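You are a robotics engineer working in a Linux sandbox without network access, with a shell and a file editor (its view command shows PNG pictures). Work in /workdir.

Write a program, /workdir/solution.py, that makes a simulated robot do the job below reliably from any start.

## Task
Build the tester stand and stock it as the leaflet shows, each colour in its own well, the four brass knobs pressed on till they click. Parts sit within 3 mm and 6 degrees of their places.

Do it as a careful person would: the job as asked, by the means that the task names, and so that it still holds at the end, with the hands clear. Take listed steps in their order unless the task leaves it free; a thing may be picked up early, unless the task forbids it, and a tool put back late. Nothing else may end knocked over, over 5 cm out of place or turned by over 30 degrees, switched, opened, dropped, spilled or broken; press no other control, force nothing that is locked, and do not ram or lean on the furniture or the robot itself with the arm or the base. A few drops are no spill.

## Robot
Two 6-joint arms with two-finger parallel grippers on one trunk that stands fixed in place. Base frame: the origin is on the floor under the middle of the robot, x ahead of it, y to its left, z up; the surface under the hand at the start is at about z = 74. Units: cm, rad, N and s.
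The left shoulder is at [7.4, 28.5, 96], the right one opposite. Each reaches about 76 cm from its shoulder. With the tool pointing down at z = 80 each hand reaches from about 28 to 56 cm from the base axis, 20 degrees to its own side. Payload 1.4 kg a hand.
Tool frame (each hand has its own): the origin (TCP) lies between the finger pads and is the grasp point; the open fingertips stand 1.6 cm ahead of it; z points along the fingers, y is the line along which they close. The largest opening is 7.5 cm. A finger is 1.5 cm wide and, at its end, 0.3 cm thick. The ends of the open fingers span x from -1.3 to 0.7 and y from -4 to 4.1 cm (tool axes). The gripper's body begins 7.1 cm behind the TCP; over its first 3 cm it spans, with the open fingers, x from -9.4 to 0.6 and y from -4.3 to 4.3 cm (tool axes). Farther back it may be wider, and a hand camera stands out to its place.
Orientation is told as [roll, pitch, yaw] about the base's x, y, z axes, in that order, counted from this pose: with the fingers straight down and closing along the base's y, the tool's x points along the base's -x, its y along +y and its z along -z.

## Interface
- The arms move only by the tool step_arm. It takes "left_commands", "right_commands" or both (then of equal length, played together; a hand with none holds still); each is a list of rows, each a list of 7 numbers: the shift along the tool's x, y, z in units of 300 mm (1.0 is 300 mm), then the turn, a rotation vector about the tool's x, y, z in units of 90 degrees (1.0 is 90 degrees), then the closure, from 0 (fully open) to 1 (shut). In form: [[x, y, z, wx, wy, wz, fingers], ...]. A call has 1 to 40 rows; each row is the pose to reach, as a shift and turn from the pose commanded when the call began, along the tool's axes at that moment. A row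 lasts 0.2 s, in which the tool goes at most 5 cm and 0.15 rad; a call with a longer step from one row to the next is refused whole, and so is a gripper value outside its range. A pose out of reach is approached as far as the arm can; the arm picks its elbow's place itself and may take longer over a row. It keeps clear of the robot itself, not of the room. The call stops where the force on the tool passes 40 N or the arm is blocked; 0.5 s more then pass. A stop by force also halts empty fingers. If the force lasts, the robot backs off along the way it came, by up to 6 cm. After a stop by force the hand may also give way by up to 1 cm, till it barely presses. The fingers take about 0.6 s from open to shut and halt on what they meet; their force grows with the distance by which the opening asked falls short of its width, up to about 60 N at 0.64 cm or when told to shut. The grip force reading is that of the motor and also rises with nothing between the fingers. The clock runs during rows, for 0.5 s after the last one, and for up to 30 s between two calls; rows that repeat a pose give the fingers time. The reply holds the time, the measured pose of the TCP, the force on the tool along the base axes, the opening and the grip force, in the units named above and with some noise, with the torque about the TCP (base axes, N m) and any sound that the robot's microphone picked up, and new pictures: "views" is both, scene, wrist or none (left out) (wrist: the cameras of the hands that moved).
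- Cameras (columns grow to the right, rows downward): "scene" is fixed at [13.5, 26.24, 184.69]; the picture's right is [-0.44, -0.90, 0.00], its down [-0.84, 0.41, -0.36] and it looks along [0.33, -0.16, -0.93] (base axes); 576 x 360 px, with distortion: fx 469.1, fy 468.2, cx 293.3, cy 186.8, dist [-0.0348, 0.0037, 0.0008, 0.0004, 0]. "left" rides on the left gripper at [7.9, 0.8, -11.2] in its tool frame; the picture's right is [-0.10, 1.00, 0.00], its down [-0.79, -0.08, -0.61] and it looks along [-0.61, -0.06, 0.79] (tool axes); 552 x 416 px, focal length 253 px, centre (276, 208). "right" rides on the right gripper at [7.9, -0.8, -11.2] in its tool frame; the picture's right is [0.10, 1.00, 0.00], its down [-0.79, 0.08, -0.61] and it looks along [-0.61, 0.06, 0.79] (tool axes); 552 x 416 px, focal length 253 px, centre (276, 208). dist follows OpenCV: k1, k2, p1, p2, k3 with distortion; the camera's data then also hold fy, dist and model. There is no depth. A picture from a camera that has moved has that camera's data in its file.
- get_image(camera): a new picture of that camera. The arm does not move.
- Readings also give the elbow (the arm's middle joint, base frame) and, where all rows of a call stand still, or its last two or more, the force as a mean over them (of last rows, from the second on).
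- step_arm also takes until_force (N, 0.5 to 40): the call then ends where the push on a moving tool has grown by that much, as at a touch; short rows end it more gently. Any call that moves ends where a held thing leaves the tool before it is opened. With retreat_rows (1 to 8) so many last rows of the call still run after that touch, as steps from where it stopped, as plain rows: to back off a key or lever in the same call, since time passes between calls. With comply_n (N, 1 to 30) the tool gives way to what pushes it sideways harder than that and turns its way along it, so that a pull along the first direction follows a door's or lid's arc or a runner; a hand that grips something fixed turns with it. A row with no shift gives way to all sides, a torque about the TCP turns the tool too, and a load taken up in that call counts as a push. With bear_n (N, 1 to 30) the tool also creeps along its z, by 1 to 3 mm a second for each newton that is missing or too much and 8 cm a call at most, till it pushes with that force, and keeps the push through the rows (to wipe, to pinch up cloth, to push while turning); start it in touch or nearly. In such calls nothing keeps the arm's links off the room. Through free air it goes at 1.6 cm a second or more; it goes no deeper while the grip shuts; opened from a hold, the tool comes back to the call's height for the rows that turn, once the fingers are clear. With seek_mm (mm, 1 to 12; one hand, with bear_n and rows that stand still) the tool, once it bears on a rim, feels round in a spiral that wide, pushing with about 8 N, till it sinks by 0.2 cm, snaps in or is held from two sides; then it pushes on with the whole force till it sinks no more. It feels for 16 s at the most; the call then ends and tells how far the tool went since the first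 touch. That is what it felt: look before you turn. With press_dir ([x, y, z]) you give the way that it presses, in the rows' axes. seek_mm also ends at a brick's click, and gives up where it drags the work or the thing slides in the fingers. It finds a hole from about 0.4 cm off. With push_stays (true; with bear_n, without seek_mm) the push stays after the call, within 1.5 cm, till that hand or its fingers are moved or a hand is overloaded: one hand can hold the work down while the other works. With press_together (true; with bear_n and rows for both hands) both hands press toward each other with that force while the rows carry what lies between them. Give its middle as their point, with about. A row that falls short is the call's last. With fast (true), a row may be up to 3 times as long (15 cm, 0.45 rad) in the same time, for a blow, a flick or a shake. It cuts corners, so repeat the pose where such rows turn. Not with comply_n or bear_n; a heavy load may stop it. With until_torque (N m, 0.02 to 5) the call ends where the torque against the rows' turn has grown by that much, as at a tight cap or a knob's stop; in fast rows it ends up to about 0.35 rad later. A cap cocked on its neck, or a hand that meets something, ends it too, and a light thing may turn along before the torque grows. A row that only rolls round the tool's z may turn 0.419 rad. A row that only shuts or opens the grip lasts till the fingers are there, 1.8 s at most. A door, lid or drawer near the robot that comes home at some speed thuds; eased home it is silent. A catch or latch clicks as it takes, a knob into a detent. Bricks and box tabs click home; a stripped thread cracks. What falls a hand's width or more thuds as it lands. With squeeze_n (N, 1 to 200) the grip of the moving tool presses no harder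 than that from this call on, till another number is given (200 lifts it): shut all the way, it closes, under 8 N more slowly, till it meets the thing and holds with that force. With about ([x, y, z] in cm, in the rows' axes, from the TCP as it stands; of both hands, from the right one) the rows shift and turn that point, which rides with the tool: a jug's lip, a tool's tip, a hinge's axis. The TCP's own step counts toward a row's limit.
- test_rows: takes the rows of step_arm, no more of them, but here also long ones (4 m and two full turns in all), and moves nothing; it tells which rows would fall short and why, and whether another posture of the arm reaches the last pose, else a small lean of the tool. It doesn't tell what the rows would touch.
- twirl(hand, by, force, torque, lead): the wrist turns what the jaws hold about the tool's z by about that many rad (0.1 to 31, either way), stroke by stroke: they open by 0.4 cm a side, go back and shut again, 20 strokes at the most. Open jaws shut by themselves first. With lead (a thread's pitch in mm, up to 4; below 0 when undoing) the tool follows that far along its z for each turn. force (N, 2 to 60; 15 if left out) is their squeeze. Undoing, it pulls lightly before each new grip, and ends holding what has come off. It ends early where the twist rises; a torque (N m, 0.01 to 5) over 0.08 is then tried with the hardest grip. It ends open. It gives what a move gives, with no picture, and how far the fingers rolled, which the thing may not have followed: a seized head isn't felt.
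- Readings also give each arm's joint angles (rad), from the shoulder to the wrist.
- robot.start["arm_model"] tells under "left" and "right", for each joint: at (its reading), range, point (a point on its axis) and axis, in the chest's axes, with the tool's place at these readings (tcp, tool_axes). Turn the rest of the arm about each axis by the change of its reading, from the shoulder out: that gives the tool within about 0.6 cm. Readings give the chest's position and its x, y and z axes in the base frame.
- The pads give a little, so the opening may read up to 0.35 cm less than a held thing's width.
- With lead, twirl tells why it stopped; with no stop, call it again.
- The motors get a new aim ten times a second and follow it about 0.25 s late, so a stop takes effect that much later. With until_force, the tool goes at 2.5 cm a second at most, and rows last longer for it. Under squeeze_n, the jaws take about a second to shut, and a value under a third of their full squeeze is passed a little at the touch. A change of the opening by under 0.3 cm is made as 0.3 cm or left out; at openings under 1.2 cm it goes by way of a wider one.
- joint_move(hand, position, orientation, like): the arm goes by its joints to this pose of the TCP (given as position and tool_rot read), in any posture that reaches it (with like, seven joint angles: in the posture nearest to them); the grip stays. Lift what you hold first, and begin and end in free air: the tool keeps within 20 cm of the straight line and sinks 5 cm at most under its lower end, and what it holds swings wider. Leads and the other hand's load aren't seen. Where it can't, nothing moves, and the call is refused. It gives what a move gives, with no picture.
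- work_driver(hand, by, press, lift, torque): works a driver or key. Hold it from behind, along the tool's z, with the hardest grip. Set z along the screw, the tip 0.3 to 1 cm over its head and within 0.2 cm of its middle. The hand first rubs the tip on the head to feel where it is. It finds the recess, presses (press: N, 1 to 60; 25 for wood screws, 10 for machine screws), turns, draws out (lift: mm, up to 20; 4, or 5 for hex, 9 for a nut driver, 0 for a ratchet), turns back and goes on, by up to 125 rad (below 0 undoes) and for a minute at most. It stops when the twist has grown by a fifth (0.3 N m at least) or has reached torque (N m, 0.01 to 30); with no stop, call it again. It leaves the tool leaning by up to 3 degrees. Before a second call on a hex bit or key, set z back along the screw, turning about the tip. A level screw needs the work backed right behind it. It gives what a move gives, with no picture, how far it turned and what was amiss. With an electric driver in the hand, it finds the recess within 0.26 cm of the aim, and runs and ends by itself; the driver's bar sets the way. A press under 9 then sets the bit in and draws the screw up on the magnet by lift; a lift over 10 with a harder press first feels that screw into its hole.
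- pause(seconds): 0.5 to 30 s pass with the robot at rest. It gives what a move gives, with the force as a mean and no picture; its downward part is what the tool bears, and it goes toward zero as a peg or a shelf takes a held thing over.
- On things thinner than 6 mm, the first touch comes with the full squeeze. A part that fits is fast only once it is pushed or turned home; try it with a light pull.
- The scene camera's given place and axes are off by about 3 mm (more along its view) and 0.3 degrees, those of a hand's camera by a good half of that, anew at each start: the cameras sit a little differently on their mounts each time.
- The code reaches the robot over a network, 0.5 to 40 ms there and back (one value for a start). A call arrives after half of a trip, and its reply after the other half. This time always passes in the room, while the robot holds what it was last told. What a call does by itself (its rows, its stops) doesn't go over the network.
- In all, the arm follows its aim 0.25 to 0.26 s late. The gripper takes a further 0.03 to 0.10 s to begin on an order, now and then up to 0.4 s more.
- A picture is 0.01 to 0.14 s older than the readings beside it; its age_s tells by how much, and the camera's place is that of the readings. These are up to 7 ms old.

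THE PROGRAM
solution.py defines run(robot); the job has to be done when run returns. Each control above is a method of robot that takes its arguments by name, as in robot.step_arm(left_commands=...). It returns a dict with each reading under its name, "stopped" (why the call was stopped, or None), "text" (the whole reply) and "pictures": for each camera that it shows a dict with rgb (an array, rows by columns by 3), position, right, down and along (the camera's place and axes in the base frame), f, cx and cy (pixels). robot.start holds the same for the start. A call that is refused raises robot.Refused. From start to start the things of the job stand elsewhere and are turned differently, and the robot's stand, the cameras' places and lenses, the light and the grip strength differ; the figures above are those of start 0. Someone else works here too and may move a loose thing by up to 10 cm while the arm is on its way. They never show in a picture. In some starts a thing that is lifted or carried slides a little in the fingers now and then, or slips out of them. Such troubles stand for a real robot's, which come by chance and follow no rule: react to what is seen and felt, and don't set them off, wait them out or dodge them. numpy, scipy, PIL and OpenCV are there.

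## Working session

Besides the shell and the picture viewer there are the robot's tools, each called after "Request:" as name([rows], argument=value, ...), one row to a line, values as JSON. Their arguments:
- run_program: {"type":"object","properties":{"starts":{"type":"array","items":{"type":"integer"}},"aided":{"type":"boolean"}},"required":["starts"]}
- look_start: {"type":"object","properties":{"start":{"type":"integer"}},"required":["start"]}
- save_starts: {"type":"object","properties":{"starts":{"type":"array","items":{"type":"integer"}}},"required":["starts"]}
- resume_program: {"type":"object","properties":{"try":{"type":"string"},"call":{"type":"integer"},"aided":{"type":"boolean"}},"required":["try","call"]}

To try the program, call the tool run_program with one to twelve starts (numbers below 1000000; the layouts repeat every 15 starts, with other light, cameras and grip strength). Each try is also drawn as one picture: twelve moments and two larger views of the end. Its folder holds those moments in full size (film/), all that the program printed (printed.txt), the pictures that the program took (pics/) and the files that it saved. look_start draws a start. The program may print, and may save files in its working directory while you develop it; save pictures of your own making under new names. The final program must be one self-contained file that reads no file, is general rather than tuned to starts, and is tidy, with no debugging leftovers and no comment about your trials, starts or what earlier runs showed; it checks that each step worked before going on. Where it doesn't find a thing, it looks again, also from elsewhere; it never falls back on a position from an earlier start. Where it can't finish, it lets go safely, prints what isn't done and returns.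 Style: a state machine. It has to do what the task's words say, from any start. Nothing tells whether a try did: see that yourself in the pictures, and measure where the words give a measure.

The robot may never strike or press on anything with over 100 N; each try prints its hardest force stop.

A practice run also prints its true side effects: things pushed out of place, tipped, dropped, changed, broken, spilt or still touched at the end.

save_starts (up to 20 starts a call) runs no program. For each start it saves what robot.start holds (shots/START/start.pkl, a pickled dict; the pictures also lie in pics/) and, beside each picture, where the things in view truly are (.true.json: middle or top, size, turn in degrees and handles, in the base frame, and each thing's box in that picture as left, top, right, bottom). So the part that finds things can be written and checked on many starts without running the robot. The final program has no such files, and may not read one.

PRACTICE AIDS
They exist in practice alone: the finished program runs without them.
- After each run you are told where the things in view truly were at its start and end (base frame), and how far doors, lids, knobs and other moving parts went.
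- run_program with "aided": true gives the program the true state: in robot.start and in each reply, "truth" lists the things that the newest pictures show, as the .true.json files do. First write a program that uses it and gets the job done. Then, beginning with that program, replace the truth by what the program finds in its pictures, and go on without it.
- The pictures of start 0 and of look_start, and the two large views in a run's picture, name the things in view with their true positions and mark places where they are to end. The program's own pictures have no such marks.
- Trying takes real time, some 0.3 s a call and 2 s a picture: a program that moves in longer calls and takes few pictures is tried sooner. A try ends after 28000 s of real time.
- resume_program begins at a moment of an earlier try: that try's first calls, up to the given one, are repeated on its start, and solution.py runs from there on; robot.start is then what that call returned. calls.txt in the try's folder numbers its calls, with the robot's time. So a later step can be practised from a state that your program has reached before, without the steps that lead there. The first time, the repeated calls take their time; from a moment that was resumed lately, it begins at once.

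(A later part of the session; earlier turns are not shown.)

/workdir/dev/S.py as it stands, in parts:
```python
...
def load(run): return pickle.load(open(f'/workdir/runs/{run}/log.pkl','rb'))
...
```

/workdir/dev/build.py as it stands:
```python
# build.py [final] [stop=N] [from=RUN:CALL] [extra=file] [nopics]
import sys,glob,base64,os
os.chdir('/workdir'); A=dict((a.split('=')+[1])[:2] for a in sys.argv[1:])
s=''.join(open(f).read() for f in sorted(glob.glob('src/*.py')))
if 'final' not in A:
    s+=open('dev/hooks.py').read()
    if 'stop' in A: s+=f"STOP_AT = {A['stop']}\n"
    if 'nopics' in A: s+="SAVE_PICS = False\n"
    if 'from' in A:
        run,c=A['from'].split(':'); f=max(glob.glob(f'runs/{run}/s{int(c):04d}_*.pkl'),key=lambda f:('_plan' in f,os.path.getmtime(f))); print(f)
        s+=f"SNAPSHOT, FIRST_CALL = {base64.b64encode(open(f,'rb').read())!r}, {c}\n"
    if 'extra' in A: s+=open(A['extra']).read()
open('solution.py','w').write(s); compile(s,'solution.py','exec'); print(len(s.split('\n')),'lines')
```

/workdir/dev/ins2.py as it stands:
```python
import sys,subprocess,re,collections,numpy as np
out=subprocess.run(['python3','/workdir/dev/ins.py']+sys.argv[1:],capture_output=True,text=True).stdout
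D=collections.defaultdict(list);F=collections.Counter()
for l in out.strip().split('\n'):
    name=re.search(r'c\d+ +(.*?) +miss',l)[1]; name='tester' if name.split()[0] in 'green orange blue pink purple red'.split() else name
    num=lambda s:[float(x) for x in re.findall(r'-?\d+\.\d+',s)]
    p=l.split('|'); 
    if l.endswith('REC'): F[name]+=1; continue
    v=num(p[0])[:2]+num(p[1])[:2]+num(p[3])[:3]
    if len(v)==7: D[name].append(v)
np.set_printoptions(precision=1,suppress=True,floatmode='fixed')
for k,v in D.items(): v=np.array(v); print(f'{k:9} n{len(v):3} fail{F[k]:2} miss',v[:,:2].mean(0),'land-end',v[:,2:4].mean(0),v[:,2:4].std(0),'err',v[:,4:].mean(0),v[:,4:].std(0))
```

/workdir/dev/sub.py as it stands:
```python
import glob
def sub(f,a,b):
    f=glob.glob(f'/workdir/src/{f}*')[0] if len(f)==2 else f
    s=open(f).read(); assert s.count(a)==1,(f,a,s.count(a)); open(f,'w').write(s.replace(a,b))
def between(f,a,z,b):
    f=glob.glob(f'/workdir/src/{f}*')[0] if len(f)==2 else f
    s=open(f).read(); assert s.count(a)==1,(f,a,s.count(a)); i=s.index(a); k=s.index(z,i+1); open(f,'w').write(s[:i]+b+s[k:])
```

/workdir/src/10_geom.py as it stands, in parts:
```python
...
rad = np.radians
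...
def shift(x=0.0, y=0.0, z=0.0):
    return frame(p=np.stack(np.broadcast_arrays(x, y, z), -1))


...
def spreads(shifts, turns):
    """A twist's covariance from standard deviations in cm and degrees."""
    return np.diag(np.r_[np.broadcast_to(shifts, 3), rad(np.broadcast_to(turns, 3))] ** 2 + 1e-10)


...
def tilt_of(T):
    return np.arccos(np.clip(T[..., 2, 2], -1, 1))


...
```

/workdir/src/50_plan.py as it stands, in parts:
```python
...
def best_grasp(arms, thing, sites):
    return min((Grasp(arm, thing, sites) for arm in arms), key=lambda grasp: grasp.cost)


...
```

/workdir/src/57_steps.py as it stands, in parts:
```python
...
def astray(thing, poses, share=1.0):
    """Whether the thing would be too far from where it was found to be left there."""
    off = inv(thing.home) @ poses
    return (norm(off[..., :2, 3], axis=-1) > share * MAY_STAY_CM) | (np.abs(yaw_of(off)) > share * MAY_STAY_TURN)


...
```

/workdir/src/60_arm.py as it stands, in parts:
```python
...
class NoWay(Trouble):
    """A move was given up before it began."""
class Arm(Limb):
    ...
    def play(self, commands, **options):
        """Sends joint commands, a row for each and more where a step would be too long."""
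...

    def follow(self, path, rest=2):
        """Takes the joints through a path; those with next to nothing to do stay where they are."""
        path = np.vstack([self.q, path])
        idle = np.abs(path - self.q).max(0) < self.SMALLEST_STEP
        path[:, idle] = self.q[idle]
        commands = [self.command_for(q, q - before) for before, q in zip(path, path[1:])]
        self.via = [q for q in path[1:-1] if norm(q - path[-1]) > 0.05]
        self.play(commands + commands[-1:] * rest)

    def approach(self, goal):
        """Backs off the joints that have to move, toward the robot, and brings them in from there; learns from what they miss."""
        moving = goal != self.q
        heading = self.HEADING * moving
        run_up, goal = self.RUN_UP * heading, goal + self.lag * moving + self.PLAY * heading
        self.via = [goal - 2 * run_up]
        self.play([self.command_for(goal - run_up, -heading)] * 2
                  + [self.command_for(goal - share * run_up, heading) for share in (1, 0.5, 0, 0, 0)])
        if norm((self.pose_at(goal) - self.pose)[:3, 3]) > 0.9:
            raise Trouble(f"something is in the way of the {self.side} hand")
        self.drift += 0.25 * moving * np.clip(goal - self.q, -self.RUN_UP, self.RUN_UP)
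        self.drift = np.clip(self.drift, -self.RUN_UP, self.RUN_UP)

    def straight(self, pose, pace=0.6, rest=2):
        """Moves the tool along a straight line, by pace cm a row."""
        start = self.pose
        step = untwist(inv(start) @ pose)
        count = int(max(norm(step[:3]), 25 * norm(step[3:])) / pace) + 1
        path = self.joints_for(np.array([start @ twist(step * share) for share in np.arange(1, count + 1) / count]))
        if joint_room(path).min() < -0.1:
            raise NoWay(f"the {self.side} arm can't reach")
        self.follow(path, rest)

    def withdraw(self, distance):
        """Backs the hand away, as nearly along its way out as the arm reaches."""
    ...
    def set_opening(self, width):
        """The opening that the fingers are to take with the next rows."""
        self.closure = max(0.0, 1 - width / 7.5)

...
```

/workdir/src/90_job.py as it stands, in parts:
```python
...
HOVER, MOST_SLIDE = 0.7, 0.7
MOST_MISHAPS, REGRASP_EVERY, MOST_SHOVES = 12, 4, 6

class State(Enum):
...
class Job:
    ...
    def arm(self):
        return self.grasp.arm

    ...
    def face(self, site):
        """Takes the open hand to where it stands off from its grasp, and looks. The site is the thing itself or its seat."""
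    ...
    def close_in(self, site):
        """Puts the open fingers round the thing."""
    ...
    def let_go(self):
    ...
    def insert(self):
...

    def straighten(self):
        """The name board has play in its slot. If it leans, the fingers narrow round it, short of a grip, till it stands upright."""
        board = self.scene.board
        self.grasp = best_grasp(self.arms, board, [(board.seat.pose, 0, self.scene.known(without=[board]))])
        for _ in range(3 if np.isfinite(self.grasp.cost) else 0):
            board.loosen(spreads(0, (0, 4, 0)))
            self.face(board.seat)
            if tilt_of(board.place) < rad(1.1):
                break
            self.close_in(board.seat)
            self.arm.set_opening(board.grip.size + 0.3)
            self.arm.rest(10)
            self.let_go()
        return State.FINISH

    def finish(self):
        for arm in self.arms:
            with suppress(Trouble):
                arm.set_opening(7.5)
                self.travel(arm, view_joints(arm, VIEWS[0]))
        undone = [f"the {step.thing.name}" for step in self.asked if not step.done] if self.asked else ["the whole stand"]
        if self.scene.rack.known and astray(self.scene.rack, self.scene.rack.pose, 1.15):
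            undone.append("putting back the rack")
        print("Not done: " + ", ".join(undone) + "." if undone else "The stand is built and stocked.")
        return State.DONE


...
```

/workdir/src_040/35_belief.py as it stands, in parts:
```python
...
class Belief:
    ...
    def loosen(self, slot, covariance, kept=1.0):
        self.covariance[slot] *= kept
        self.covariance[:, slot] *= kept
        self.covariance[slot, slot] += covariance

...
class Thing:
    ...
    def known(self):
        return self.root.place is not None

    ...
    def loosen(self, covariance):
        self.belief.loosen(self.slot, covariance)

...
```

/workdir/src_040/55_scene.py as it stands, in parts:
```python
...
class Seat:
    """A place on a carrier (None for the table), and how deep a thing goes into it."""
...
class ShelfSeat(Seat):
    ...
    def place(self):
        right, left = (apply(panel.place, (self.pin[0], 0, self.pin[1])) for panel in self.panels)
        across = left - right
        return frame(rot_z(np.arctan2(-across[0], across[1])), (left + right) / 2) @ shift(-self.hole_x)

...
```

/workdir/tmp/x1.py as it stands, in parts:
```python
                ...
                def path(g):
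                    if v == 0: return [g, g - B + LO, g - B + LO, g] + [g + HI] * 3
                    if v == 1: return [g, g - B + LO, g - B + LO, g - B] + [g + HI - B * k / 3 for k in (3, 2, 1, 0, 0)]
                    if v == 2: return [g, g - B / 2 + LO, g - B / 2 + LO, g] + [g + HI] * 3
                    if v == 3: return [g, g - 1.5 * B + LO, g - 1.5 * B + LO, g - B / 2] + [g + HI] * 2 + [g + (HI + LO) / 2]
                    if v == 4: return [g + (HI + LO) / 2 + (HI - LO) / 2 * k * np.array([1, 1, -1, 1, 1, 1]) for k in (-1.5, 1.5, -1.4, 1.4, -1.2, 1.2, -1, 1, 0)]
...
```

```bash
cd /workdir; python3 - <<'E'
import pickle,numpy as np
np.set_printoptions(precision=2,suppress=True,linewidth=200)
R=pickle.load(open('runs/041_start87/rec.pkl','rb'))
for r in R:
    if r['n'] in (385,386,387,399,400,439,440,441,442): print(r['n'],r['who'],'q',(r['q']['left']*1000).round(),'cmd',(r['cmd']['left']*1000).round(),r['r']['left_position'],r['r']['left_contact_force'],r['r']['left_joint angles'] if 'left_joint angles' in r['r'] else '')
E
sed -n '/== c435/,/== c460/p' runs/041_start87/log.txt | head -30 | cut -c1-200; echo; grep -B16 -A8 "c304 t583 RECOVER" runs/041_start92/log.txt | cut -c1-200; echo; grep -B8 -A10 "c223 t438 RECOVER" runs/041_start89/log.txt | cut -c1-220
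```

```text
385 pictures q [-272.  986. 1275.  126. -523. -532.] cmd [-275. 1012. 1250.  148. -541. -542.] [65.2, 20.12, 80.34] [-10.2, 3.1, 2.0] [0.272, 0.984, 0.0, 1.278, 0.124, 2.093, 0.532]
386 straight.follow q [-256. 1107. 1175.   67. -525. -510.] cmd [-275. 1012. 1250.  148. -541. -542.] [67.3, 20.65, 77.55] [-8.5, 2.1, 3.7] [0.257, 1.108, 0.0, 1.173, 0.066, 2.094, 0.51]
387 approach q [-249. 1120. 1153.   69. -523. -508.] cmd [-250. 1144. 1156.   71. -519. -504.] [67.72, 20.95, 77.53] [-8.4, 2.2, 3.6] [0.25, 1.121, 0.0, 1.154, 0.068, 2.094, 0.508]
399 straight.follow q [-256. 1119. 1148.   87. -523. -516.] cmd [-277. 1024. 1229.  132. -549. -550.] [67.51, 20.53, 77.55] [-8.4, 1.4, 3.2] [0.257, 1.119, 0.0, 1.148, 0.087, 2.096, 0.517]
400 approach q [-249. 1132. 1131.   78. -528. -513.] cmd [-250. 1152. 1137.   83. -514. -510.] [68.0, 20.92, 77.54] [-8.5, 1.2, 4.4] [0.25, 1.133, 0.0, 1.131, 0.079, 2.1, 0.513]
439 approach q [-247. 1158. 1104.  123. -531. -525.] cmd [-248. 1172. 1095.  112. -522. -522.] [67.52, 21.22, 76.34] [-10.4, 2.2, 2.6] [0.246, 1.157, 0.0, 1.108, 0.119, 2.1, 0.524]
440 approach q [-246. 1156. 1106.  117. -531. -524.] cmd [-240. 1185. 1085.  109. -517. -518.] [67.63, 21.23, 76.49] [-2.2, -0.6, 0.0] [0.246, 1.155, 0.0, 1.108, 0.115, 2.103, 0.524]
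441 approach q [-246. 1155. 1109.  108. -535. -520.] cmd [-241. 1156. 1101.   99. -523. -516.] [67.7, 21.29, 76.57] [-1.0, -0.8, -0.1] [0.246, 1.155, 0.0, 1.107, 0.11, 2.105, 0.52]
442 pictures q [-246. 1155. 1108.  109. -535. -520.] cmd [-241. 1154. 1103.   95. -527. -516.] [67.71, 21.29, 76.58] [1.0, -0.4, 0.2] [0.246, 1.155, 0.0, 1.107, 0.11, 2.105, 0.52]
== c435 t880 PLAN green tester (11)
     left cost 2.1 pinch [-2.   -8.92  2.1 ] pitch 52 cpu 0.1 shove rack [ 26.6 -32.6   0.    0.   -0.  -24.1]
== c435 t880 SHOVE green tester (11)
  c436 885.1 l travel.follow n20 dq[-292  974 -603 -622 -586 -562] p[65.9  20.21 80.42] w4.9 F[-6.1, 2.8, 0.6] 
   pic c437 l: rack 0.96/251/1.2 [ 1.5 -0.5  0.1 -0.1 -0.3  0.3]
  c438 888.0 l straight.follow n7 dq[ 16 129 -97 -44   8  22] p[67.38 20.41 76.79] w4.9 F[-6.6, 1.7, 2.2] 
  c439 app 012345 left[ 3  0 -5 -2 -2 -2] [2.2 1.6 2. ] drift[ 0 -2 -3  2  3 -2]
  c440 app 0345 left[ 1  2 -2 -5 -8  0] [1.1 1.5 0.4] drift[ 0 -2 -3  1  2 -2]
  c441 app 0345 left[ 1  1 -3  1 -5 -3] [0.6 0.9 0.6] drift[ 1 -2 -3  1  0 -3]
   pic c442 l: rack 0.90/162/1.6 [ 1.7  0.8  0.1  0.1 -0.4  0.3]
     miss 1.5 [-1.9  1.3  0.9 -0.2  0.  -0.3] h-0.10
  c443 896.6 l shut.rest n6 dq[-2 -1  1  2 -4 -1] p[67.52 20.61 76.43] w4.07 F[3.2, -0.7, 0.5] 
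  c444 897.7 l drag n3 dq[  4 -23  50 -55  31  41] p[67.42 20.48 76.56] w4.07 F[9.8, -4.2, -2.0] 
  c445 898.8 l drag n3 dq[  4 -12  31 -44  45  50] p[67.5  20.18 76.54] w4.07 F[9.4, -2.5, -3.5] 
  c446 899.9 l drag n3 dq[  6 -14  36 -51  58  61] p[67.58 19.86 76.52] w4.07 F[7.4, -1.5, -1.6] 
  c447 901.0 l drag n3 dq[  5  -6  18 -30  46  46] p[67.69 19.61 76.51] w4.07 F[7.0, -3.3, -2.2] 
  c448 902.3 l drag n3 dq[  7 -15  37 -43  58  54] p[67.61 19.36 76.53] w4.07 F[9.0, -1.5, -2.4] 
  c449 903.4 l drag n3 dq[  7  -9  23 -25  47  42] p[67.55 19.19 76.51] w4.07 F[7.0, -2.1, -2.1] 
  c450 904.5 l drag n3 dq[  9  -7  17 -23  58  50] p[67.58 19.03 76.52] w4.07 F[9.4, -2.0, -3.1] 
  c451 905.6 l drag n3 dq[-4  1  6 -5  1  3] p[67.48 19.06 76.37] w4.07 F[2.0, 0.1, 3.6] 
  c452 906.8 l drag n3 dq[ 4 -3 -3  4  0 -1] p[67.54 19.09 76.53] w4.07 F[0.7, -0.4, -4.5] 
  c453 907.5 l let_go.rest n1 dq[ 1  1  1 -2 -1 -1] p[67.56 19.13 76.53] w4.07 F[1.2, 0.1, -0.9] 
  c454 908.6 l let_go.rest n3 dq[0 0 0 0 0 0] p[67.56 19.15 76.52] w4.86 F[1.9, 0.1, 0.2] 
  c455 910.5 l straight.follow n7 dq[  -8 -156  133   29   -7  -10] p[65.55 19.51 80.32] w4.86 F[7.3, -1.5, -3.4] 
   pic c456 l: rack 0.89/257/0.5 [ 1.1 -1.6  0.4  0.  -0.2  0.2]
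     shove left [-2.2  1.2  0.  -0.   0.  -0.2]
== c456 t911 PLAN green tester (11)
     error green tester [-162.2 -337.5 -102.8    0.     0.1    4.5] [38.83  0.15]
     left cost 0.7 pinch [0.  0.  7.3] pitch 45 cpu 0.2 
== c456 t911 PICK green tester (11)

  c294 563.2 r push n2 dq[-1  1  0  1 -1  1] p[ 48.23 -11.13  82.67] w1.24 F[-1.6, -1.7, 11.1] 
  c295 564.1 r push n2 dq[ 0  2  1 -1  1  1] p[ 48.18 -11.16  82.56] w1.24 F[-0.8, -0.8, 13.1]  heard: snap
  c296 565.0 r push n2 dq[-1 -3 -1  0  2 -1] p[ 48.2  -11.15  82.59] w1.24 F[-2.5, -0.6, 5.9] 
== c296 t565 RELEASE knob (13)
  c297 565.8 r let_go.rest n1 dq[ 0 -3 -1  1  1  0] p[ 48.26 -11.14  82.73] w1.24 F[-1.8, -1.1, 0.7] 
  c298 566.9 r let_go.rest n3 dq[ 1  0 -1  1  0  0] p[ 48.26 -11.1   82.75] w2.94 F[-2.1, -1.3, -0.7] 
  c299 569.0 r straight.follow n8 dq[  7 -78 -55 142   1  11] p[ 47.42 -11.15  87.05] w2.94 F[0.5, -1.0, -3.6] 
   pic c300 l: knob 0.78/40/0.8 [ 0.6 -0.4  1.4  0.   0.3 -0. ]; side pa 0.69/100/0.6 [ 0.2 -0.2  0.2 -0.   0.  -0. ]
   pic c300 r: knob 0.84/57/0.5 [ 0.2  0.1  0.1 -0.6 -0.4 -0. ]; side pa 0.72/89/0.6 [-0.1  0.3  0.2  0.   0.  -0.1]
== c300 t570 PLAN name board (12)
     error name board [111.7 363.8 -97.   -0.    0.    4. ] [39.27  4.02]
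     left cost 1.2 pinch [-2.   -8.92  2.1 ] pitch 34 cpu 1.0 shove rack [-16.7  18.6  -0.   -0.   -0.   24. ]
== c300 t570 SHOVE name board (12)
  c301 578.1 l travel.follow n27 dq[ 492  526 -718  455 -530 -543] p[61.06 26.03 80.79] w4.83 F[-0.6, -0.3, 3.3] 
   pic c302 l: rack 0.80/232/1.4 [-0.6  0.6  1.8  0.3 -0.4  0.1]
  c303 581.1 l straight.follow n7 dq[  8  92 -41 -62  -2   9] p[62.3  26.16 77.67] w4.83 F[-9.8, -0.1, 4.1] 
== c304 t583 RECOVER name board (12) TROUBLE something is in the way of the left hand
  c305 583.7 l let_go.rest n1 dq[-3 -2 -1  1 -1 -1] p[62.67 26.22 77.67] w4.83 F[1.8, -0.3, 0.9] 
  c306 584.9 l let_go.rest n3 dq[-1 -1  2  0 -1 -1] p[62.67 26.22 77.73] w4.83 F[2.5, 0.1, 0.6] 
  c307 587.0 l straight.follow n8 dq[  -6 -124   58   63   -2   -8] p[61.39 26.03 81.92] w4.83 F[8.8, -0.4, -1.4] 
== c307 t587 SEARCH name board (12)
  c308 590.9 l travel.follow n15 dq[ 194   31 -374  664  122  139] p[55.87 34.51 87.82] w7.51 F[-11.1, -1.5, -1.6] 
   pic c309 l: rack 0.88/336/1.3 [ 0.8  0.1 -0.2 -0.3  0.   0.3]
  c310 597.4 l travel.follow n24 dq[-761 -527  945 -580  -60 -129] p[38.27  5.48 86.14] w7.51 F[4.4, -4.3, -0.2] 
   pic c311 l: base 0.79/866/0.9 [ 0.5  0.2 -1.1  0.2  0.   0.1]

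     sunk 0.76 of 0.8000000000000003
  c220 433.8 r insert.rest n1 dq[ 0 -2  0  2  0  1] p[54.26 14.82 87.  ] w1.27 F[-6.0, -6.1, -1.1] 
   pic c221 l: side pa 0.75/56/1.5 [ 0.7  0.2  0.1  0.   0.  -0.1]
   pic c221 r: knob 0.83/24/0.4 [-0.   0.1  0.  -0.5  0.2 -0. ]; !knob 0.88/24/0.4 [-0.   0.2  0.1 -0.5  0.  -0. ]; !knob 0.83/24/0.3 [-0.1 -0.   0.  -0.9  0.3 -0. ]; side pa 0.74/39/1.2 [-0.2  0.4  0.2 -0.1 -0.  -0. ]
     error knob [  1.3   1.8   1.   -0.1  -0.1 -37.4] [0.25 0.07]
== c221 t434 PRESS knob (16)
  c222 436.6 r push n4 dq[ 1  7 -1  3 -2 -6] p[54.19 14.77 86.69] w1.27 F[-0.2, -0.2, 9.0] 
  c223 438.0 r push n2 dq[ 0 -6  3 -3  1 -2] p[54.18 14.79 86.85] w1.27 F[-1.9, -0.6, 1.3] stopped in row 2 (right hand): the arm was blocked; the commanded pose is now the measured one heard: snap
== c223 t438 RECOVER knob (16) TROUBLE the right arm stopped in row 2 (right hand): the arm was blocked; the commanded pose is now the measured one
== c223 t438 RELEASE knob (16)
  c224 438.8 r let_go.rest n1 dq[ 0 -1  1 -2  3  0] p[54.2  14.8  86.88] w1.27 F[-3.4, -2.9, 1.3] 
  c225 439.9 r let_go.rest n3 dq[0 0 0 0 0 0] p[54.21 14.78 86.89] w2.97 F[-2.6, -2.1, -0.4] 
  c226 442.1 r straight.follow n8 dq[  -1 -129   87   53   -3   -1] p[52.73 13.38 90.46] w2.97 F[6.8, 5.9, -0.4] 
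   pic c227 l: knob 0.75/40/1.2 [-1.2  0.3 -1.3  0.6 -0.5  0. ]; side pa 0.71/56/0.4 [ 0.2 -0.1  0.   0.  -0.  -0. ]
   pic c227 r: knob 0.70/40/2.0 [ 2.  -1.5 -1.   1.1 -0.1 -0. ]; side pa 0.84/32/0.7 [ 0.   0.3  0.1 -0.   0.   0. ]
== c227 t443 PLAN knob (15)
     error knob [ -97.4 -160.5  -94.     0.2    0.6   -3.7] [20.99  0.61]
     right cost 0.3 pinch [0.  0.  1.3] pitch 35 cpu 0.2 
== c227 t443 PICK knob (15)
```

```bash
cd /workdir; grep -B22 "c78 t182 RECOVER" runs/041_start88/log.txt | grep -v "true \[" | cut -c1-210; echo; grep -B24 "c138 t310 RECOVER" runs/041_start94/log.txt | grep -v "true \["| cut -c1-210; echo;  grep -B22 "c396 t770 RECOVER" runs/041_start95/log.txt | cut -c1-210; echo;  grep -B20 "c342 t669 RECOVER" runs/041_start96/log.txt | cut -c1-210
```

```text
   pic c65 r: side pa 0.91/123/1.5 [ 0.9 -0.4  0.6  0.4 -0.7  0.3]
== c65 t152 CARRY side panel (20)
  c66 156.9 r travel.follow n18 dq[-477 -547  821 -409 -271 -411] p[ 50.85 -21.93  87.12] w1.14 F[6.8, 2.3, -1.7] 
  c67 162.1 l travel.follow n23 dq[ -629  1112  -526 -1074   586   563] p[49.74 -8.98 82.88] w7.5 F[-6.6, 3.8, 1.0] 
   pic c68 l: base 0.98/197/0.8 [ 0.1 -0.6 -0.  -0.3 -0.  -0.2]; side pa 0.96/106/0.8 [-0.5 -0.6  0.1 -0.1 -0.3  0.1]
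   pic c68 r: base 0.94/93/1.0 [-0.7 -1.2 -0.1 -0.   0.1  0.2]; side pa 0.89/110/0.5 [ 0.  -0.   0.2 -0.   0.   0.1]
  c69 165.1 r straight.follow n6 dq[-11 110 -10 -92  -7 -12] p[ 52.   -22.18  83.72] w1.14 F[-6.5, 0.1, 0.6] 
== c69 t165 ALIGN side panel (20)
  c70 app 0345 left[-7  3 -3 -6 -2  1] [ 2.5 -2.3  0.5] drift[ 0 -2 -1 -1  2  0]
  c71 app 0345 left[ 0  0  0 -9  3  6] [ 1.9 -0.1  1. ] drift[ 0 -2 -1 -3  3  1]
  c72 app 0345 left[ -1  -1   1 -10  -1   0] [1.9 0.1 1.1] drift[ 0 -2 -1 -6  2  1]
  c73 app 3 left[ 3  0  0 -8  1  1] [1.6 1.4 0.9] drift[ 0 -2 -1 -8  2  1]
  c74 app 3 left[  0  -1   2 -10  -2   0] [1.5 0.7 0.8] drift[  0  -2  -1 -10   2   1]
  c75 app 3 left[ 1  0 -2  6  0  3] [-0.6  0.4 -0.2] drift[ 0 -2 -1 -9  2  1]
  c76 app 0345 left[-1  0  0  8  0 -1] [-1.6 -0.7 -1. ] drift[ 0 -2 -1 -7  2  2]
  c77 app 0345 left[ 2 -1  1  2  1  0] [-0.7  0.5  0.1] drift[ 1 -2 -1 -6  3  2]
   pic c78 l: base 0.83/174/0.7 [ 0.2 -0.2 -0.3  0.  -0.2 -0.1]; !side pa 0.69/134/4.9 [ 0.3  0.9 -5.8  0.1 -0.4  0. ]; side pa 0.69/137/2.5 [ 1.7 -0.1 -7.5 -0.3 -1.9 -0.1]; !side pa 0.68/133/3.6 [ 0.9  0.8 -5.
   pic c78 r: base 0.99/88/1.0 [-0.1  0.6  1.2 -0.   0.  -0.1]; side pa 0.94/103/0.7 [ 0.1 -0.2  0.3 -0.2 -0.2  0.2]
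     miss inf [-5.1  0.1  0.2  0.   2.3 -0.1] h-0.05
== c78 t182 RECOVER side panel (20) TROUBLE can't line up the side panel

  c123 275.3 l straight.follow n5 dq[  1 -27 -18  55   1   2] p[40.16 32.21 77.12] w4.94 F[-0.1, -0.3, -4.7] 
   pic c124 l: plain s 0.86/150/1.0 [ 0.1  0.1  0.8 -0.1 -0.1  0.2]
== c124 t276 CARRY plain shelf (18)
  c125 281.4 r travel.follow n23 dq[-405 -999  936  115  476 1038] p[ 28.96 -29.68 101.1 ] w7.5 F[3.6, 1.1, 3.3] 
  c126 287.8 l travel.follow n27 dq[ -754   314  -990   239   -81 -1116] p[46.97 -1.82 87.16] w4.94 F[-10.6, 7.4, -2.7] 
  c127 291.1 r travel.follow n13 dq[ 659   20  451 -940  201  245] p[32.75 -9.82 92.6 ] w7.5 F[0.9, -1.7, 3.0] 
   pic c128 l: plain s 0.86/151/0.7 [-0.   0.4  0.5  0.1  0.1 -0. ]
   pic c128 r: plain s 0.84/185/1.2 [-0.3 -1.   0.5  0.3 -0.1  0.1]; !plain s 0.83/184/1.0 [-0.3 -1.   0.5  0.4 -0.2  0.2]; !plain s 0.83/183/1.0 [-0.1 -1.1  0.5  0.4 -0.2  0.3]; side pa 0.88/95/0.6 [ 0.1  0.  
  c129 294.1 l straight.follow n6 dq[-17  55  22 -91  -8 -16] p[47.2  -3.02 84.05] w4.92 F[-0.1, 0.6, 1.8] 
  c130 295.4 l straight.follow n4 dq[ 13  51 -97  49   4  13] p[48.09 -3.11 84.02] w4.9 F[-11.3, 6.3, -1.3] 
== c130 t295 ALIGN plain shelf (18)
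  c131 app 0345 left[  5   6 -10  -3   3  14] [ 4.   0.2 -0.1] drift[ 2  0 -3 -1 -1  0]
  c132 app 0345 left[ 0 -3  0 -2  0  3] [ 0.7 -0.7  1.7] drift[ 2  0 -3 -1 -1  1]
  c133 app 0345 left[-1  0  0 -5 -2 -1] [ 0.9 -0.7  0.1] drift[ 2  0 -3 -3 -1  1]
  c134 app 3 left[ 1  0  0 -5  0  1] [ 1.1 -0.3  0.1] drift[ 2  0 -3 -4 -1  1]
  c135 app 0345 left[-1  0  0 -3 -3  1] [ 0.4 -0.6  0.2] drift[ 1  0 -3 -5 -2  1]
  c136 app 0345 left[-2 -2  4 -6 -2  1] [ 0.3 -1.   0.1] drift[ 1  0 -3 -6 -3  1]
  c137 app 0345 left[ 0  1 -2 -1  3  1] [ 0.4 -0.6  0.1] drift[ 1  0 -3 -6 -2  1]
   pic c138 l: !plain s 0.38/151/1.3 [-0.5 -0.2 -0.3 -0.3  0.2 -0. ]; plain s 0.85/151/1.3 [ 0.2  0.5 -5.4 -0.3  0.3 -0. ]; !plain s 0.86/151/5.3 [ 0.3  0.9 -4.9 -0.2 -0.2 -0. ]
   pic c138 r: plain s 0.92/233/0.9 [ 0.1 -0.6 -0.1  0.2 -0.4 -0. ]; side pa 0.82/126/0.3 [-0.  -0.1 -0.2  0.  -0.1 -0. ]; side pa 0.74/62/0.5 [ 0.2  0.   0.  -0.1  0.   0.3]
     miss inf [-0.7  0.4  0.   0.4  0.9 -0.1] h-0.00
== c138 t310 RECOVER plain shelf (18) TROUBLE can't line up the plain shelf

  c379 751.7 l drag n3 dq[  0 -21  29 -18   1  -1] p[57.93 -0.48 93.11] w0.32 F[11.4, -2.4, -0.9] 
  c380 753.1 l drag n3 dq[ 0  0  5 -4  1 -1] p[57.88 -0.5  92.97] w0.32 F[-2.5, 1.5, -0.4] 
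  c381 754.2 l drag n3 dq[  1   3 -10  12   7   1] p[57.81 -0.54 93.22] w0.32 F[-6.8, 3.4, -2.1] 
  c382 755.4 l drag n3 dq[  0  -3 -21  22   4  -2] p[57.8  -0.58 93.82] w0.32 F[-0.6, 1.1, -4.0] 
  c383 756.3 l sink.bear n2 dq[  2   4  13 -19  -3   2] p[57.87 -0.61 93.5 ] w0.32 F[2.0, 0.0, 1.8] 
  c384 757.5 l drag n3 dq[ -1  -3 -18  12  -1  -6] p[57.99 -0.66 94.04] w0.32 F[-2.7, 1.5, -3.0] 
  c385 758.6 l drag n3 dq[  1   3  22 -22   3   2] p[57.96 -0.6  93.45] w0.32 F[3.8, 0.4, 2.7] 
  c386 759.8 l drag n3 dq[ 0 -4 -4 10 -2  2] p[57.88 -0.59 93.57] w0.32 F[0.6, 0.1, -4.8] 
  c387 760.9 l drag n3 dq[ 0  7 -6  4  1  0] p[57.9  -0.61 93.48] w0.32 F[-9.0, 4.0, -1.6] 
  c388 762.1 l drag n3 dq[ 1 -1 -4  7  2  3] p[57.88 -0.57 93.53] w0.32 F[6.2, -2.1, -1.2] 
  c389 763.0 l sink.bear n2 dq[  0   0  23 -26  -2   1] p[57.88 -0.59 93.01] w0.32 F[5.6, -0.3, 2.3] 
  c390 764.2 l drag n3 dq[  1  -1 -10   8   1   0] p[57.95 -0.57 93.27] w0.32 F[-1.2, 0.1, -3.6] 
  c391 765.3 l drag n3 dq[  0  -6  19 -17   1   1] p[57.88 -0.55 93.09] w0.32 F[9.5, -2.4, -1.2] 
  c392 766.5 l drag n3 dq[ 0  7 -9  8  1 -1] p[57.9  -0.58 93.09] w0.32 F[-10.7, 3.5, -1.4] 
  c393 767.6 l drag n3 dq[ 0 -2 -8 10 -1 -6] p[57.86 -0.6  93.27] w0.32 F[4.5, 0.4, -3.2] 
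  c394 768.8 l drag n3 dq[-1  1  4 -4 -2 -3] p[57.81 -0.63 93.19] w0.32 F[4.4, 1.6, 2.3] 
     sunk 1.40 of 1.1
  c395 769.7 l insert.rest n2 dq[ 1  1 -3 -2 -2  7] p[57.93 -0.64 93.26] w0.32 F[-3.7, 2.7, -1.7] 
   pic c396 l: name bo 0.91/58/1.1 [ 0.3  0.1 -0.4  0.1 -0.2 -0.2]; slotted 0.75/104/1.9 [-1.2  0.3 -0.5 -0.1 -0.2  0.4]
   pic c396 r: name bo 1.00/49/1.1 [ 0.2  0.6 -0.6 -0.3  0.  -0. ]; slotted 0.93/324/1.0 [-0.2 -0.5 -0.3  0.1  0.2  0.1]
      true [ 8.51  0.13 16.  ] z[83.8, 96.3] yaw1 est [ 8.62  0.03 16.02] yaw0.2
     error name board [11.4  0.3 -3.5 -0.  -1.2  0.1] [1.19 1.21]
== c396 t770 RECOVER name board (12) TROUBLE the name board didn't go in

  c331 app 0145 left[ -5   2 -16  10   3  -3] [-1.5 -2.8  3.9] drift[ 0 -3  4 -1  3 -3]
  c332 app 01345 left[  1  -4  -1 -11   3   0] [ 2.4 -0.9  3.7] drift[ 0 -4  4 -4  4 -3]
  c333 app 13 left[  1  -2 -17   3   1   1] [ 2.3 -0.8  6.4] drift[ 0 -5  4 -3  4 -3]
  c334 app 01345 left[ 1 -5  7  2  4  3] [-1.4  0.7  0.8] drift[ 0 -6  4 -3  5 -2]
  c335 app 0345 left[ 1 -1  1  1  1  3] [-0.2  0.4  0.3] drift[ 0 -6  4 -2  5 -1]
   pic c336 l: name bo 0.92/51/0.3 [ 0.1 -0.1 -0.  -0.  -0.1 -0. ]; slotted 0.86/138/0.8 [-0.4  0.4 -0.  -0.   0.   0. ]
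   pic c336 r: name bo 0.75/56/1.9 [ 0.6  0.6  1.1 -0.1  0.  -0.1]; !name bo 0.75/57/1.1 [ 0.7  0.5  1.3 -0.1  0.4  0.3]; !name bo 0.75/56/1.6 [ 1.3  0.5  1.1 -0.1 -0.5  0.3]; slotted 0.81/331/0.5 [-0.3 -0.1 -0
      true [ 7.7   0.03 18.2 ] z[85.9, 98.5] yaw0 est [ 7.86 -0.09 18.25] yaw-0.3
     miss 1.1 [-0.7  0.3  0.  -0.1 -0.6 -0. ] h0.77
== c336 t663 INSERT name board (12)
  c337 664.3 l sink.follow n2 dq[-2  8 12 -8  1  0] p[53.58 -3.54 95.02] w0.32 F[-2.6, 1.0, 1.2] 
  c338 665.2 l sink.bear n2 dq[ 1 12 12 -2 -1  3] p[53.48 -3.42 94.05] w0.32 F[-10.6, 4.7, -3.2] 
  c339 666.2 l sink.bear n2 dq[  0 -24  58 -45   2  -1] p[53.42 -3.42 93.7 ] w0.32 F[9.3, -4.2, 3.4] 
  c340 667.1 l sink.bear n2 dq[ 0  0  6 -6  0  0] p[53.44 -3.41 93.54] w0.32 F[3.9, -1.1, 5.2] 
     sunk 1.40 of 1.1
  c341 667.8 l insert.rest n1 dq[  0 -14   1   3   0  -1] p[53.4  -3.4  94.25] w0.32 F[-10.7, 5.9, -3.2] 
   pic c342 l: name bo 0.93/30/0.2 [ 0.  -0.4 -0.  -0.1 -0.   0. ]; slotted 0.97/150/1.5 [-0.7 -0.  -0.4 -0.  -0.1  0. ]
   pic c342 r: name bo 1.00/33/0.7 [ 0.3  0.8  0.4  0.6 -0.1 -0. ]; slotted 0.81/266/0.5 [-0.1 -0.3  0.1  0.  -0.4 -0. ]
      true [ 7.6   0.13 17.2 ] z[84.9, 97.4] yaw0 est [ 7.73 -0.02 17.16] yaw-0.3
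     error name board [ 0.4  0.2  7.7  0.2  0.2 -0. ] [0.77 0.27]
== c342 t669 RECOVER name board (12) TROUBLE the name board didn't go in
```

```bash
cd /workdir; grep -B52 "c379 751.7" runs/041_start95/log.txt | cut -c1-200 | sed -n '/ALIGN/,$p'; python3 dev/ins2.py 041 2>&1 | tail -15 | cut -c1-200
```

```text
== c362 t722 ALIGN name board (12)
  c363 app 045 left[-6  1 -1  2  2 -4] [-2.5 -3.5 -0.5] drift[ 1  0  0 -3  5  0]
  c364 app 045 left[ 0 -1  1 -1  4  2] [-0.5 -0.5  0.3] drift[ 1  0  0 -3  6  0]
  c365 app 045 left[-1  2 -4  3 -7 -2] [ 0.4 -0.2 -0.7] drift[ 1  0  0 -3  4  0]
  c366 app 045 left[ 1 -1 -3  1  6  2] [ 0.1 -0.1  1.7] drift[ 1  0  0 -3  5  0]
   pic c367 l: name bo 0.86/58/0.7 [-0.2 -0.1  0.1 -0.   0.1  0. ]; slotted 0.84/155/0.9 [-0.3 -0.4 -0.2  0.2 -0.1 -0.2]
   pic c367 r: name bo 0.89/83/1.5 [ 1.3  0.7  0.1  0.2 -0.  -0.1]; slotted 0.82/324/0.8 [ 0.1 -0.   0.3  0.  -0.3  0.1]
      true [ 7.79  0.08 18.  ] z[85.7, 98.3] yaw1 est [ 7.76 -0.01 18.02] yaw0.3
     miss 1.3 [-0.3 -0.6 -0.  -0.4 -0.7 -0.2] h0.54
== c367 t731 INSERT name board (12)
  c368 732.6 l sink.follow n2 dq[-2  8  4  0  0  1] p[57.32 -0.7  94.68] w0.32 F[-0.1, 0.3, 2.6] 
  c369 733.6 l sink.bear n2 dq[ 0  1  2  0 -1  1] p[57.3  -0.66 94.56] w0.32 F[2.6, -0.4, 2.0] 
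  c370 734.5 l sink.bear n2 dq[-1  1 -1  1  1  1] p[57.28 -0.71 94.52] w0.32 F[0.4, 0.7, 1.6] 
  c371 739.1 l wiggle n20 dq[  1  13 -18 -15  -1   1] p[57.8  -0.9  94.59] w0.32 F[6.0, -0.9, 6.5] 
  c372 740.2 l drag n3 dq[ 2 -6  4 -3 -2 -3] p[57.81 -0.85 94.68] w0.32 F[8.3, -2.6, -0.3] 
  c373 741.4 l drag n3 dq[-5  0 -3 10  2 -4] p[57.68 -0.82 94.67] w0.32 F[9.9, -3.3, -1.4] 
  c374 742.5 l drag n3 dq[ 6 -8 12  3 -2  7] p[57.49 -0.69 94.68] w0.32 F[8.3, -3.8, -0.1] 
  c375 743.7 l drag n3 dq[-5  2  0  1  2 -8] p[57.45 -0.69 94.67] w0.32 F[2.9, -1.3, 2.5] 
  c376 744.8 l drag n3 dq[ 6  5 -9  9  2 10] p[57.51 -0.64 94.64] w0.32 F[-3.0, 0.5, 0.1] 
  c377 749.4 l wiggle n20 dq[ -5  24  -3 -16 -30   7] p[58.08 -0.45 93.34] w0.32 F[2.8, -0.1, 1.3] 
  c378 750.6 l drag n3 dq[ -1  -5  34 -42   7  -3] p[58.12 -0.54 92.79] w0.32 F[12.4, -2.6, 0.5] 
  c379 751.7 l drag n3 dq[  0 -21  29 -18   1  -1] p[57.93 -0.48 93.11] w0.32 F[11.4, -2.4, -0.9] 
side pan  n 31 fail 0 miss [-0.2  0.2] land-end [ 0.2 -0.1] [0.6 0.5] err [ 0.1 -0.3  0.3] [0.6 0.3 0.4]
plain sh  n 12 fail 0 miss [ 0.3 -0.0] land-end [ 0.4 -0.1] [0.8 0.5] err [-0.3  0.4  0.5] [0.4 0.6 0.6]
slotted   n 12 fail 0 miss [0.1 0.1] land-end [-0.1 -0.3] [0.8 1.2] err [-0.1  0.1  0.3] [0.5 0.7 0.2]
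knob      n 48 fail 0 miss [-0.2 -0.0] land-end [ 0.0 -0.1] [0.8 1.0] err [0.0 0.4 1.1] [0.7 0.7 0.5]
name boa  n 12 fail 2 miss [-0.0  0.0] land-end [0.2 0.4] [0.7 0.6] err [ 0.4 -0.3  0.1] [0.5 0.6 1.1]
tester    n 72 fail 1 miss [-0.0  0.0] land-end [0.6 0.4] [0.4 0.4] err [-0.5 -0.2  0.3] [0.4 0.4 0.3]
blotter   n 48 fail 2 miss [-0.2 -0.1] land-end [0.3 0.4] [0.5 0.4] err [ 0.2 -0.2 -0.1] [0.3 0.2 0.2]
jar       n 12 fail 0 miss [-0.1  0.2] land-end [0.1 0.2] [0.6 0.3] err [-0.0 -0.2  0.6] [0.4 0.3 0.5]
```

```bash
cd /workdir; cp -r src src_041; python3 - <<'E'
import sys; sys.path.insert(0,'dev')
from sub import *
sub('60','''    def follow(self, path, rest=2):
''','''    def past_play(self, q, heading):
        """The readings that stand for q once the gears have taken up their play with the signs of heading."""
        return q + self.lag * np.abs(heading) + self.PLAY * heading

    def follow(self, path, rest=2):
''')
sub('60',"self.RUN_UP * heading, goal + self.lag * moving + self.PLAY * heading","self.RUN_UP * heading, self.past_play(goal, heading)")
sub('60','''            raise NoWay(f"the {self.side} arm can't reach")
        self.follow(path, rest)
''','''            raise NoWay(f"the {self.side} arm can't reach")
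        change = path[-1] - self.q
        self.follow(self.past_play(path, np.sign(change) * (np.abs(change) >= self.SMALLEST_STEP)), rest)
''')
between('90','    def straighten(self):','    def finish(self):','''    def straighten(self):
        """The name board has play in its slot. While it leans, the fingers narrow round it, short of a grip, and against the lean."""
        board = self.scene.board
        site = Seat(board.carrier, board.seat.place)
        self.grasp = best_grasp(self.arms, board, [(site.pose, 0, self.scene.known(without=[board]))])
        for nudges in range(MOST_NUDGES + 1 if np.isfinite(self.grasp.cost) else 0):
            board.loosen(spreads(0, (0, 4, 0)))
            self.face(site)
            if tilt_of(board.place) < rad(1.1) or nudges == MOST_NUDGES:
                break
            site.place = site.place @ shift(-np.sign(board.place[0, 2]) * (0.3 if nudges else 0.1))
            self.close_in(site)
            for width in (board.grip.size + 0.3, board.grip.opening):
                self.arm.set_opening(width)
                self.arm.play([self.arm.command] * 8)
            self.let_go()
        return State.FINISH

''')
sub('90','MOST_MISHAPS, REGRASP_EVERY, MOST_SHOVES = 12, 4, 6','MOST_MISHAPS, REGRASP_EVERY, MOST_SHOVES, MOST_NUDGES = 12, 4, 6, 5')
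sub('90','''        undone = [f"the {step.thing.name}" for step in self.asked if not step.done] if self.asked else ["the whole stand"]
        if self.scene.rack.known and astray(self.scene.rack, self.scene.rack.pose, 1.15):
            undone.append("putting back the rack")
''','''        board, rack = self.scene.board, self.scene.rack
        undone = [f"the {step.thing.name}" for step in self.asked if not step.done] if self.asked else ["the whole stand"]
        if board.settled and tilt_of(board.place) > rad(2.7):
            undone.append("standing the name board upright")
        if rack.known and astray(rack, rack.pose, 1.15):
            undone.append("putting back the rack")
''')
E
python3 dev/build.py from=041_start96:694
```

```text
runs/041_start96/s0694_straighten.pkl
2435 lines
```

Request:
resume_program(try="041_start96", call=694, aided=true)

```text
start 96: the program ran to its end; ended at 1439 s after 41 calls; force stops 0; side effects: none; picture: runs/042_start96/film.png
truly, at the start (base frame, cm): tester stand base middle [45.4, -2.8, 75.2], turned -91.0 degrees; stepped side panel middle [64.0, 20.0, 80.2], turned -91.0 degrees; stepped side panel middle [63.9, 14.5, 80.2], turned -91.0 degrees; plain shelf middle [35.9, 31.2, 74.7], turned -100.0 degrees; slotted shelf middle [51.8, 34.0, 74.7], turned -87.0 degrees; name board middle [62.6, 30.3, 80.6], turned -91.0 degrees; pink tester middle [47.0, -29.7, 78.1], turned 108.0 degrees; purple tester middle [33.3, -22.3, 78.1], turned -101.0 degrees; red tester middle [45.7, -38.5, 78.1], turned 172.0 degrees; green tester middle [33.6, -38.2, 78.1], turned -11.0 degrees; orange tester middle [40.7, -24.4, 78.1], turned 84.0 degrees; blue tester middle [40.0, -30.4, 78.1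], turned -36.0 degrees; blotter holder middle [58.2, -26.8, 78.8], turned -79.0 degrees; blotter holder middle [59.0, -31.3, 78.8], turned -79.0 degrees; blotter holder middle [59.9, -35.7, 78.8], turned -79.0 degrees; blotter holder middle [60.8, -40.1, 78.8], turned -79.0 degrees
truly, at the end (base frame, cm): tester stand base middle [45.4, -2.8, 75.2], turned -91.0 degrees; stepped side panel middle [48.7, 9.7, 80.4], turned -91.0 degrees; stepped side panel middle [48.2, -15.3, 80.4], turned -91.0 degrees; plain shelf middle [45.5, -2.7, 80.1], turned -91.0 degrees; slotted shelf middle [51.1, -2.8, 84.5], turned -91.0 degrees; name board middle [53.0, -2.9, 90.3], turned -91.0 degrees; pink tester middle [45.6, 4.2, 84.0], turned 133.0 degrees; purple tester middle [45.5, -2.7, 84.0], turned -107.0 degrees; red tester middle [45.3, -9.8, 84.0], turned -169.0 degrees; green tester middle [50.5, 4.2, 88.4], turned 81.0 degrees; orange tester middle [50.4, -2.8, 88.4], turned 57.0 degrees; blue tester middle [50.2, -9.8, 88.4], turned -32.0 degrees; blotter holder middle [38.6, -12.6, 79.4], turned -91.0 degrees; blotter holder middle [38.7, -8.7, 79.4], turned -90.0 degrees; blotter holder middle [38.8, -4.7, 79.4], turned -94.0 degrees; blotter holder middle [38.8, -0.7, 79.4], turned -90.0 degrees
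The stand is built and stocked.
```

```bash
cd /workdir; cat runs/042_start96/log.txt | cut -c1-200
```

```text
== c694 t1344 STRAIGHTEN  (0)
  c695 1349.4 l travel.follow n23 dq[  616  1442 -1359    51  1088  1478] p[52.96 -1.03 99.85] w3.58 F[-10.3, 3.9, -3.5] 
   pic c696 l: !base 0.74/614/4.8; name bo 0.87/97/1.8 [-0.4  0.2  0.7  0.2  4.9  0.4]
      true [ 8.1   0.04 16.3 ] z[84.1, 96.6] yaw0 est [ 8.13 -0.02 16.34] yaw0.1
  c697 1352.9 l straight.follow n8 dq[ -37   36  138 -197   14  -47] p[53.32 -3.38 95.01] w3.58 F[2.4, -1.6, 1.6] 
  c698 app 045 left[-4  3 -2  0 -5 -3] [-0.6 -1.4 -1. ] drift[-2 -7  6 -3  5  0]
  c699 app 0345 left[ 2  0 -6  4 -1 -5] [0.9 1.  1.9] drift[-1 -7  6 -2  5 -1]
  c700 app 012345 left[ 1 -1  1 -1  0 -3] [0.2 0.2 0.6] drift[-1 -7  6 -2  5 -2]
   pic c701 l: name bo 0.79/43/1.8 [-0.4 -0.6 -0.7 -0.1 -0.1  0.1]
      true [ 8.1   0.04 16.3 ] z[84.1, 96.6] yaw0 est [ 8.11 -0.03 16.33] yaw-0.1
     miss 1.8 [ 2.5 -1.6  0.1 -0.3  0.  -0.5] h0.20
  c702 1362.1 l straighten n8 dq[ 0 -1  1 -4  0 -3] p[53.58 -3.42 95.32] w0.61 F[-6.3, 2.2, -0.6] 
  c703 1364.5 l straighten n8 dq[ 0  2 -5  4  1  3] p[53.59 -3.42 95.33] w3.58 F[-7.8, 2.2, -2.0] 
  c704 1365.2 l let_go.rest n1 dq[ 0  0 -5  5  0  0] p[53.57 -3.43 95.46] w3.58 F[-2.7, -0.4, -0.8] 
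  c705 1366.3 l let_go.rest n3 dq[-2  0 -1  1  0  0] p[53.57 -3.43 95.48] w3.58 F[-0.9, -0.4, -1.1] 
  c706 1368.7 l straight.follow n9 dq[  43   58 -303  289   23   56] p[ 53.62  -1.32 100.22] w3.58 F[-10.3, 3.2, -4.6] 
  c707 1370.4 l travel.follow n6 dq[  1 -32  60 -27  -5  -9] p[ 53.33  -1.14 100.06] w3.58 F[9.6, -4.2, 2.9] 
   pic c708 l: !base 0.46/514/5.6; !base 0.65/555/4.1; !tray 0.82/102/4.6; !easel 0.62/226/1.4; !name bo 0.60/103/1.3 [-1.8  0.2 -0.7 -0.  -3.7 -0. ]; name bo 0.79/102/1.3 [-0.6  1.2  0.9 -0.4 -6.1  0
      true [ 7.1   0.02 16.3 ] z[84.1, 96.6] yaw0 est [ 7.42  0.02 16.36] yaw-0.0
  c709 1374.1 l straight.follow n8 dq[ -36  -19  263 -273  -14  -50] p[53.79 -2.96 94.56] w3.58 F[2.5, 0.1, 0.4] 
  c710 app 012345 left[-6  7  1  6  0 -2] [-3.4 -2.  -4.8] drift[-1 -5  6 -1  5 -2]
  c711 app 123 left[  1   9 -15   4   0  -1] [ 1.7 -0.5 -0.4] drift[-1 -3  4  1  5 -2]
  c712 app 3 left[ 2 -1 -4 -4  0  1] [2.  0.2 2.2] drift[-1 -3  4  0  5 -2]
  c713 app 3 left[ 2 -2  2 -3  2  1] [0.7 0.6 0.6] drift[-1 -3  4 -1  5 -2]
   pic c714 l: tray 0.76/149/3.1; !name bo 0.46/70/3.2 [-1.2  1.6 -0.4  0.3 -0.8  0.2]; name bo 0.97/68/1.8 [ 0.2 -1.5  1.2  0.1 -3.2 -0.4]
      true [ 7.1   0.02 16.3 ] z[84.1, 96.6] yaw0 est [ 7.13 -0.02 16.4 ] yaw-0.3
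     miss 1.5 [-2.2  0.5 -1.4  0.1  0.2 -0.2] h-0.26
  c715 1385.5 l straighten n8 dq[ 0  2  0 -9  0  0] p[53.78 -3.3  94.81] w0.61 F[6.2, -2.8, 2.3] 
  c716 1387.8 l straighten n8 dq[ 0  2 -3  4  1  2] p[53.79 -3.3  94.81] w3.58 F[5.6, -1.6, 2.1] 
  c717 1388.5 l let_go.rest n1 dq[-1 -3 13 -9  0 -2] p[53.73 -3.3  94.5 ] w3.58 F[-3.3, 1.7, -1.9] 
  c718 1389.7 l let_go.rest n3 dq[-1  1 -2  0  0 -1] p[53.73 -3.33 94.53] w3.58 F[1.9, -0.6, 0.5] 
  c719 1392.0 l straight.follow n9 dq[  44   28 -250  268   21   54] p[53.69 -1.17 99.46] w3.58 F[-10.3, 2.2, -3.3] 
  c720 1393.7 l travel.follow n6 dq[  2  10 -28  33  -3   1] p[53.49 -0.97 99.58] w3.58 F[-8.3, 2.7, -4.2] 
   pic c721 l: !base 0.78/501/6.6; base 0.79/503/3.4; !easel 0.91/229/8.5; name bo 0.99/93/1.6 [-0.1 -2.2  0.4  0.1  4.7  0.1]
      true [ 7.6   0.03 16.3 ] z[84.1, 96.6] yaw0 est [ 7.63 -0.16 16.42] yaw-0.2
== c721 t1394 RECOVER  (0) TROUBLE no room to grasp the name board
== c721 t1394 SURVEY  (0)
  c722 1401.7 l travel.follow n29 dq[  457 -1156  1277   115  -776  -959] p[ 29.06  29.95 101.17] w7.49 F[3.1, -1.3, 3.2] 
  c723 1404.4 r travel.follow n11 dq[-552   93 -377  710  -84 -122] p[ 28.92 -30.17 100.96] w7.46 F[-2.9, 1.5, -2.6] 
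   pic c724 l: !base 0.88/1992/4.7
   pic c724 r: tray 0.84/122/3.6
  c725 1408.9 l travel.follow n10 dq[  -5  211   38 -508   -1   -8] p[41.37 30.1  97.02] w7.49 F[-2.8, -0.6, -0.2] 
  c726 1411.5 r travel.follow n10 dq[  -4  242  -55 -457    1    3] p[ 42.02 -30.    97.67] w7.46 F[-4.6, 1.4, -1.4] 
== c727 t1412 PLAN  (0)
== c727 t1412 INSPECT  (0)
  c728 1416.7 l travel.follow n15 dq[-816 -126  206 -224 -202 -296] p[33.13  8.43 95.59] w7.49 F[3.2, -1.6, 1.9] 
  c730 1421.5 r travel.follow n13 dq[ 538 -314  411 -241   67  103] p[ 32.72 -14.91  95.73] w7.46 F[4.3, 1.8, 2.5] 
   pic c731 r: !blotter 0.67/94/0.4; !blotter 0.67/94/0.6
== c731 t1422 STRAIGHTEN  (0)
  c732 1428.6 l travel.follow n23 dq[  366  1037 -1415   583   960  1262] p[53.15 -0.09 98.26] w3.58 F[-7.2, 2.7, -3.6] 
   pic c733 l: base 0.79/724/4.0; name bo 0.96/96/0.5 [ 0.1  0.1  0.5  0.1 -0.1 -0. ]
      true [ 7.6   0.03 16.3 ] z[84.1, 96.6] yaw0 est [ 7.63 -0.06 16.36] yaw-0.3
== c733 t1429 FINISH  (0)
  c734 1436.3 l travel.follow n29 dq[  459 -1123  1183   151  -753  -941] p[ 28.94  29.98 101.11] w7.49 F[3.6, -0.6, 2.3] 
  c735 1439.0 r travel.follow n11 dq[-519   66 -348  697  -67  -89] p[ 28.87 -29.84 100.83] w7.46 F[-4.7, 1.1, -2.9] 
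== end c735 t1439
```

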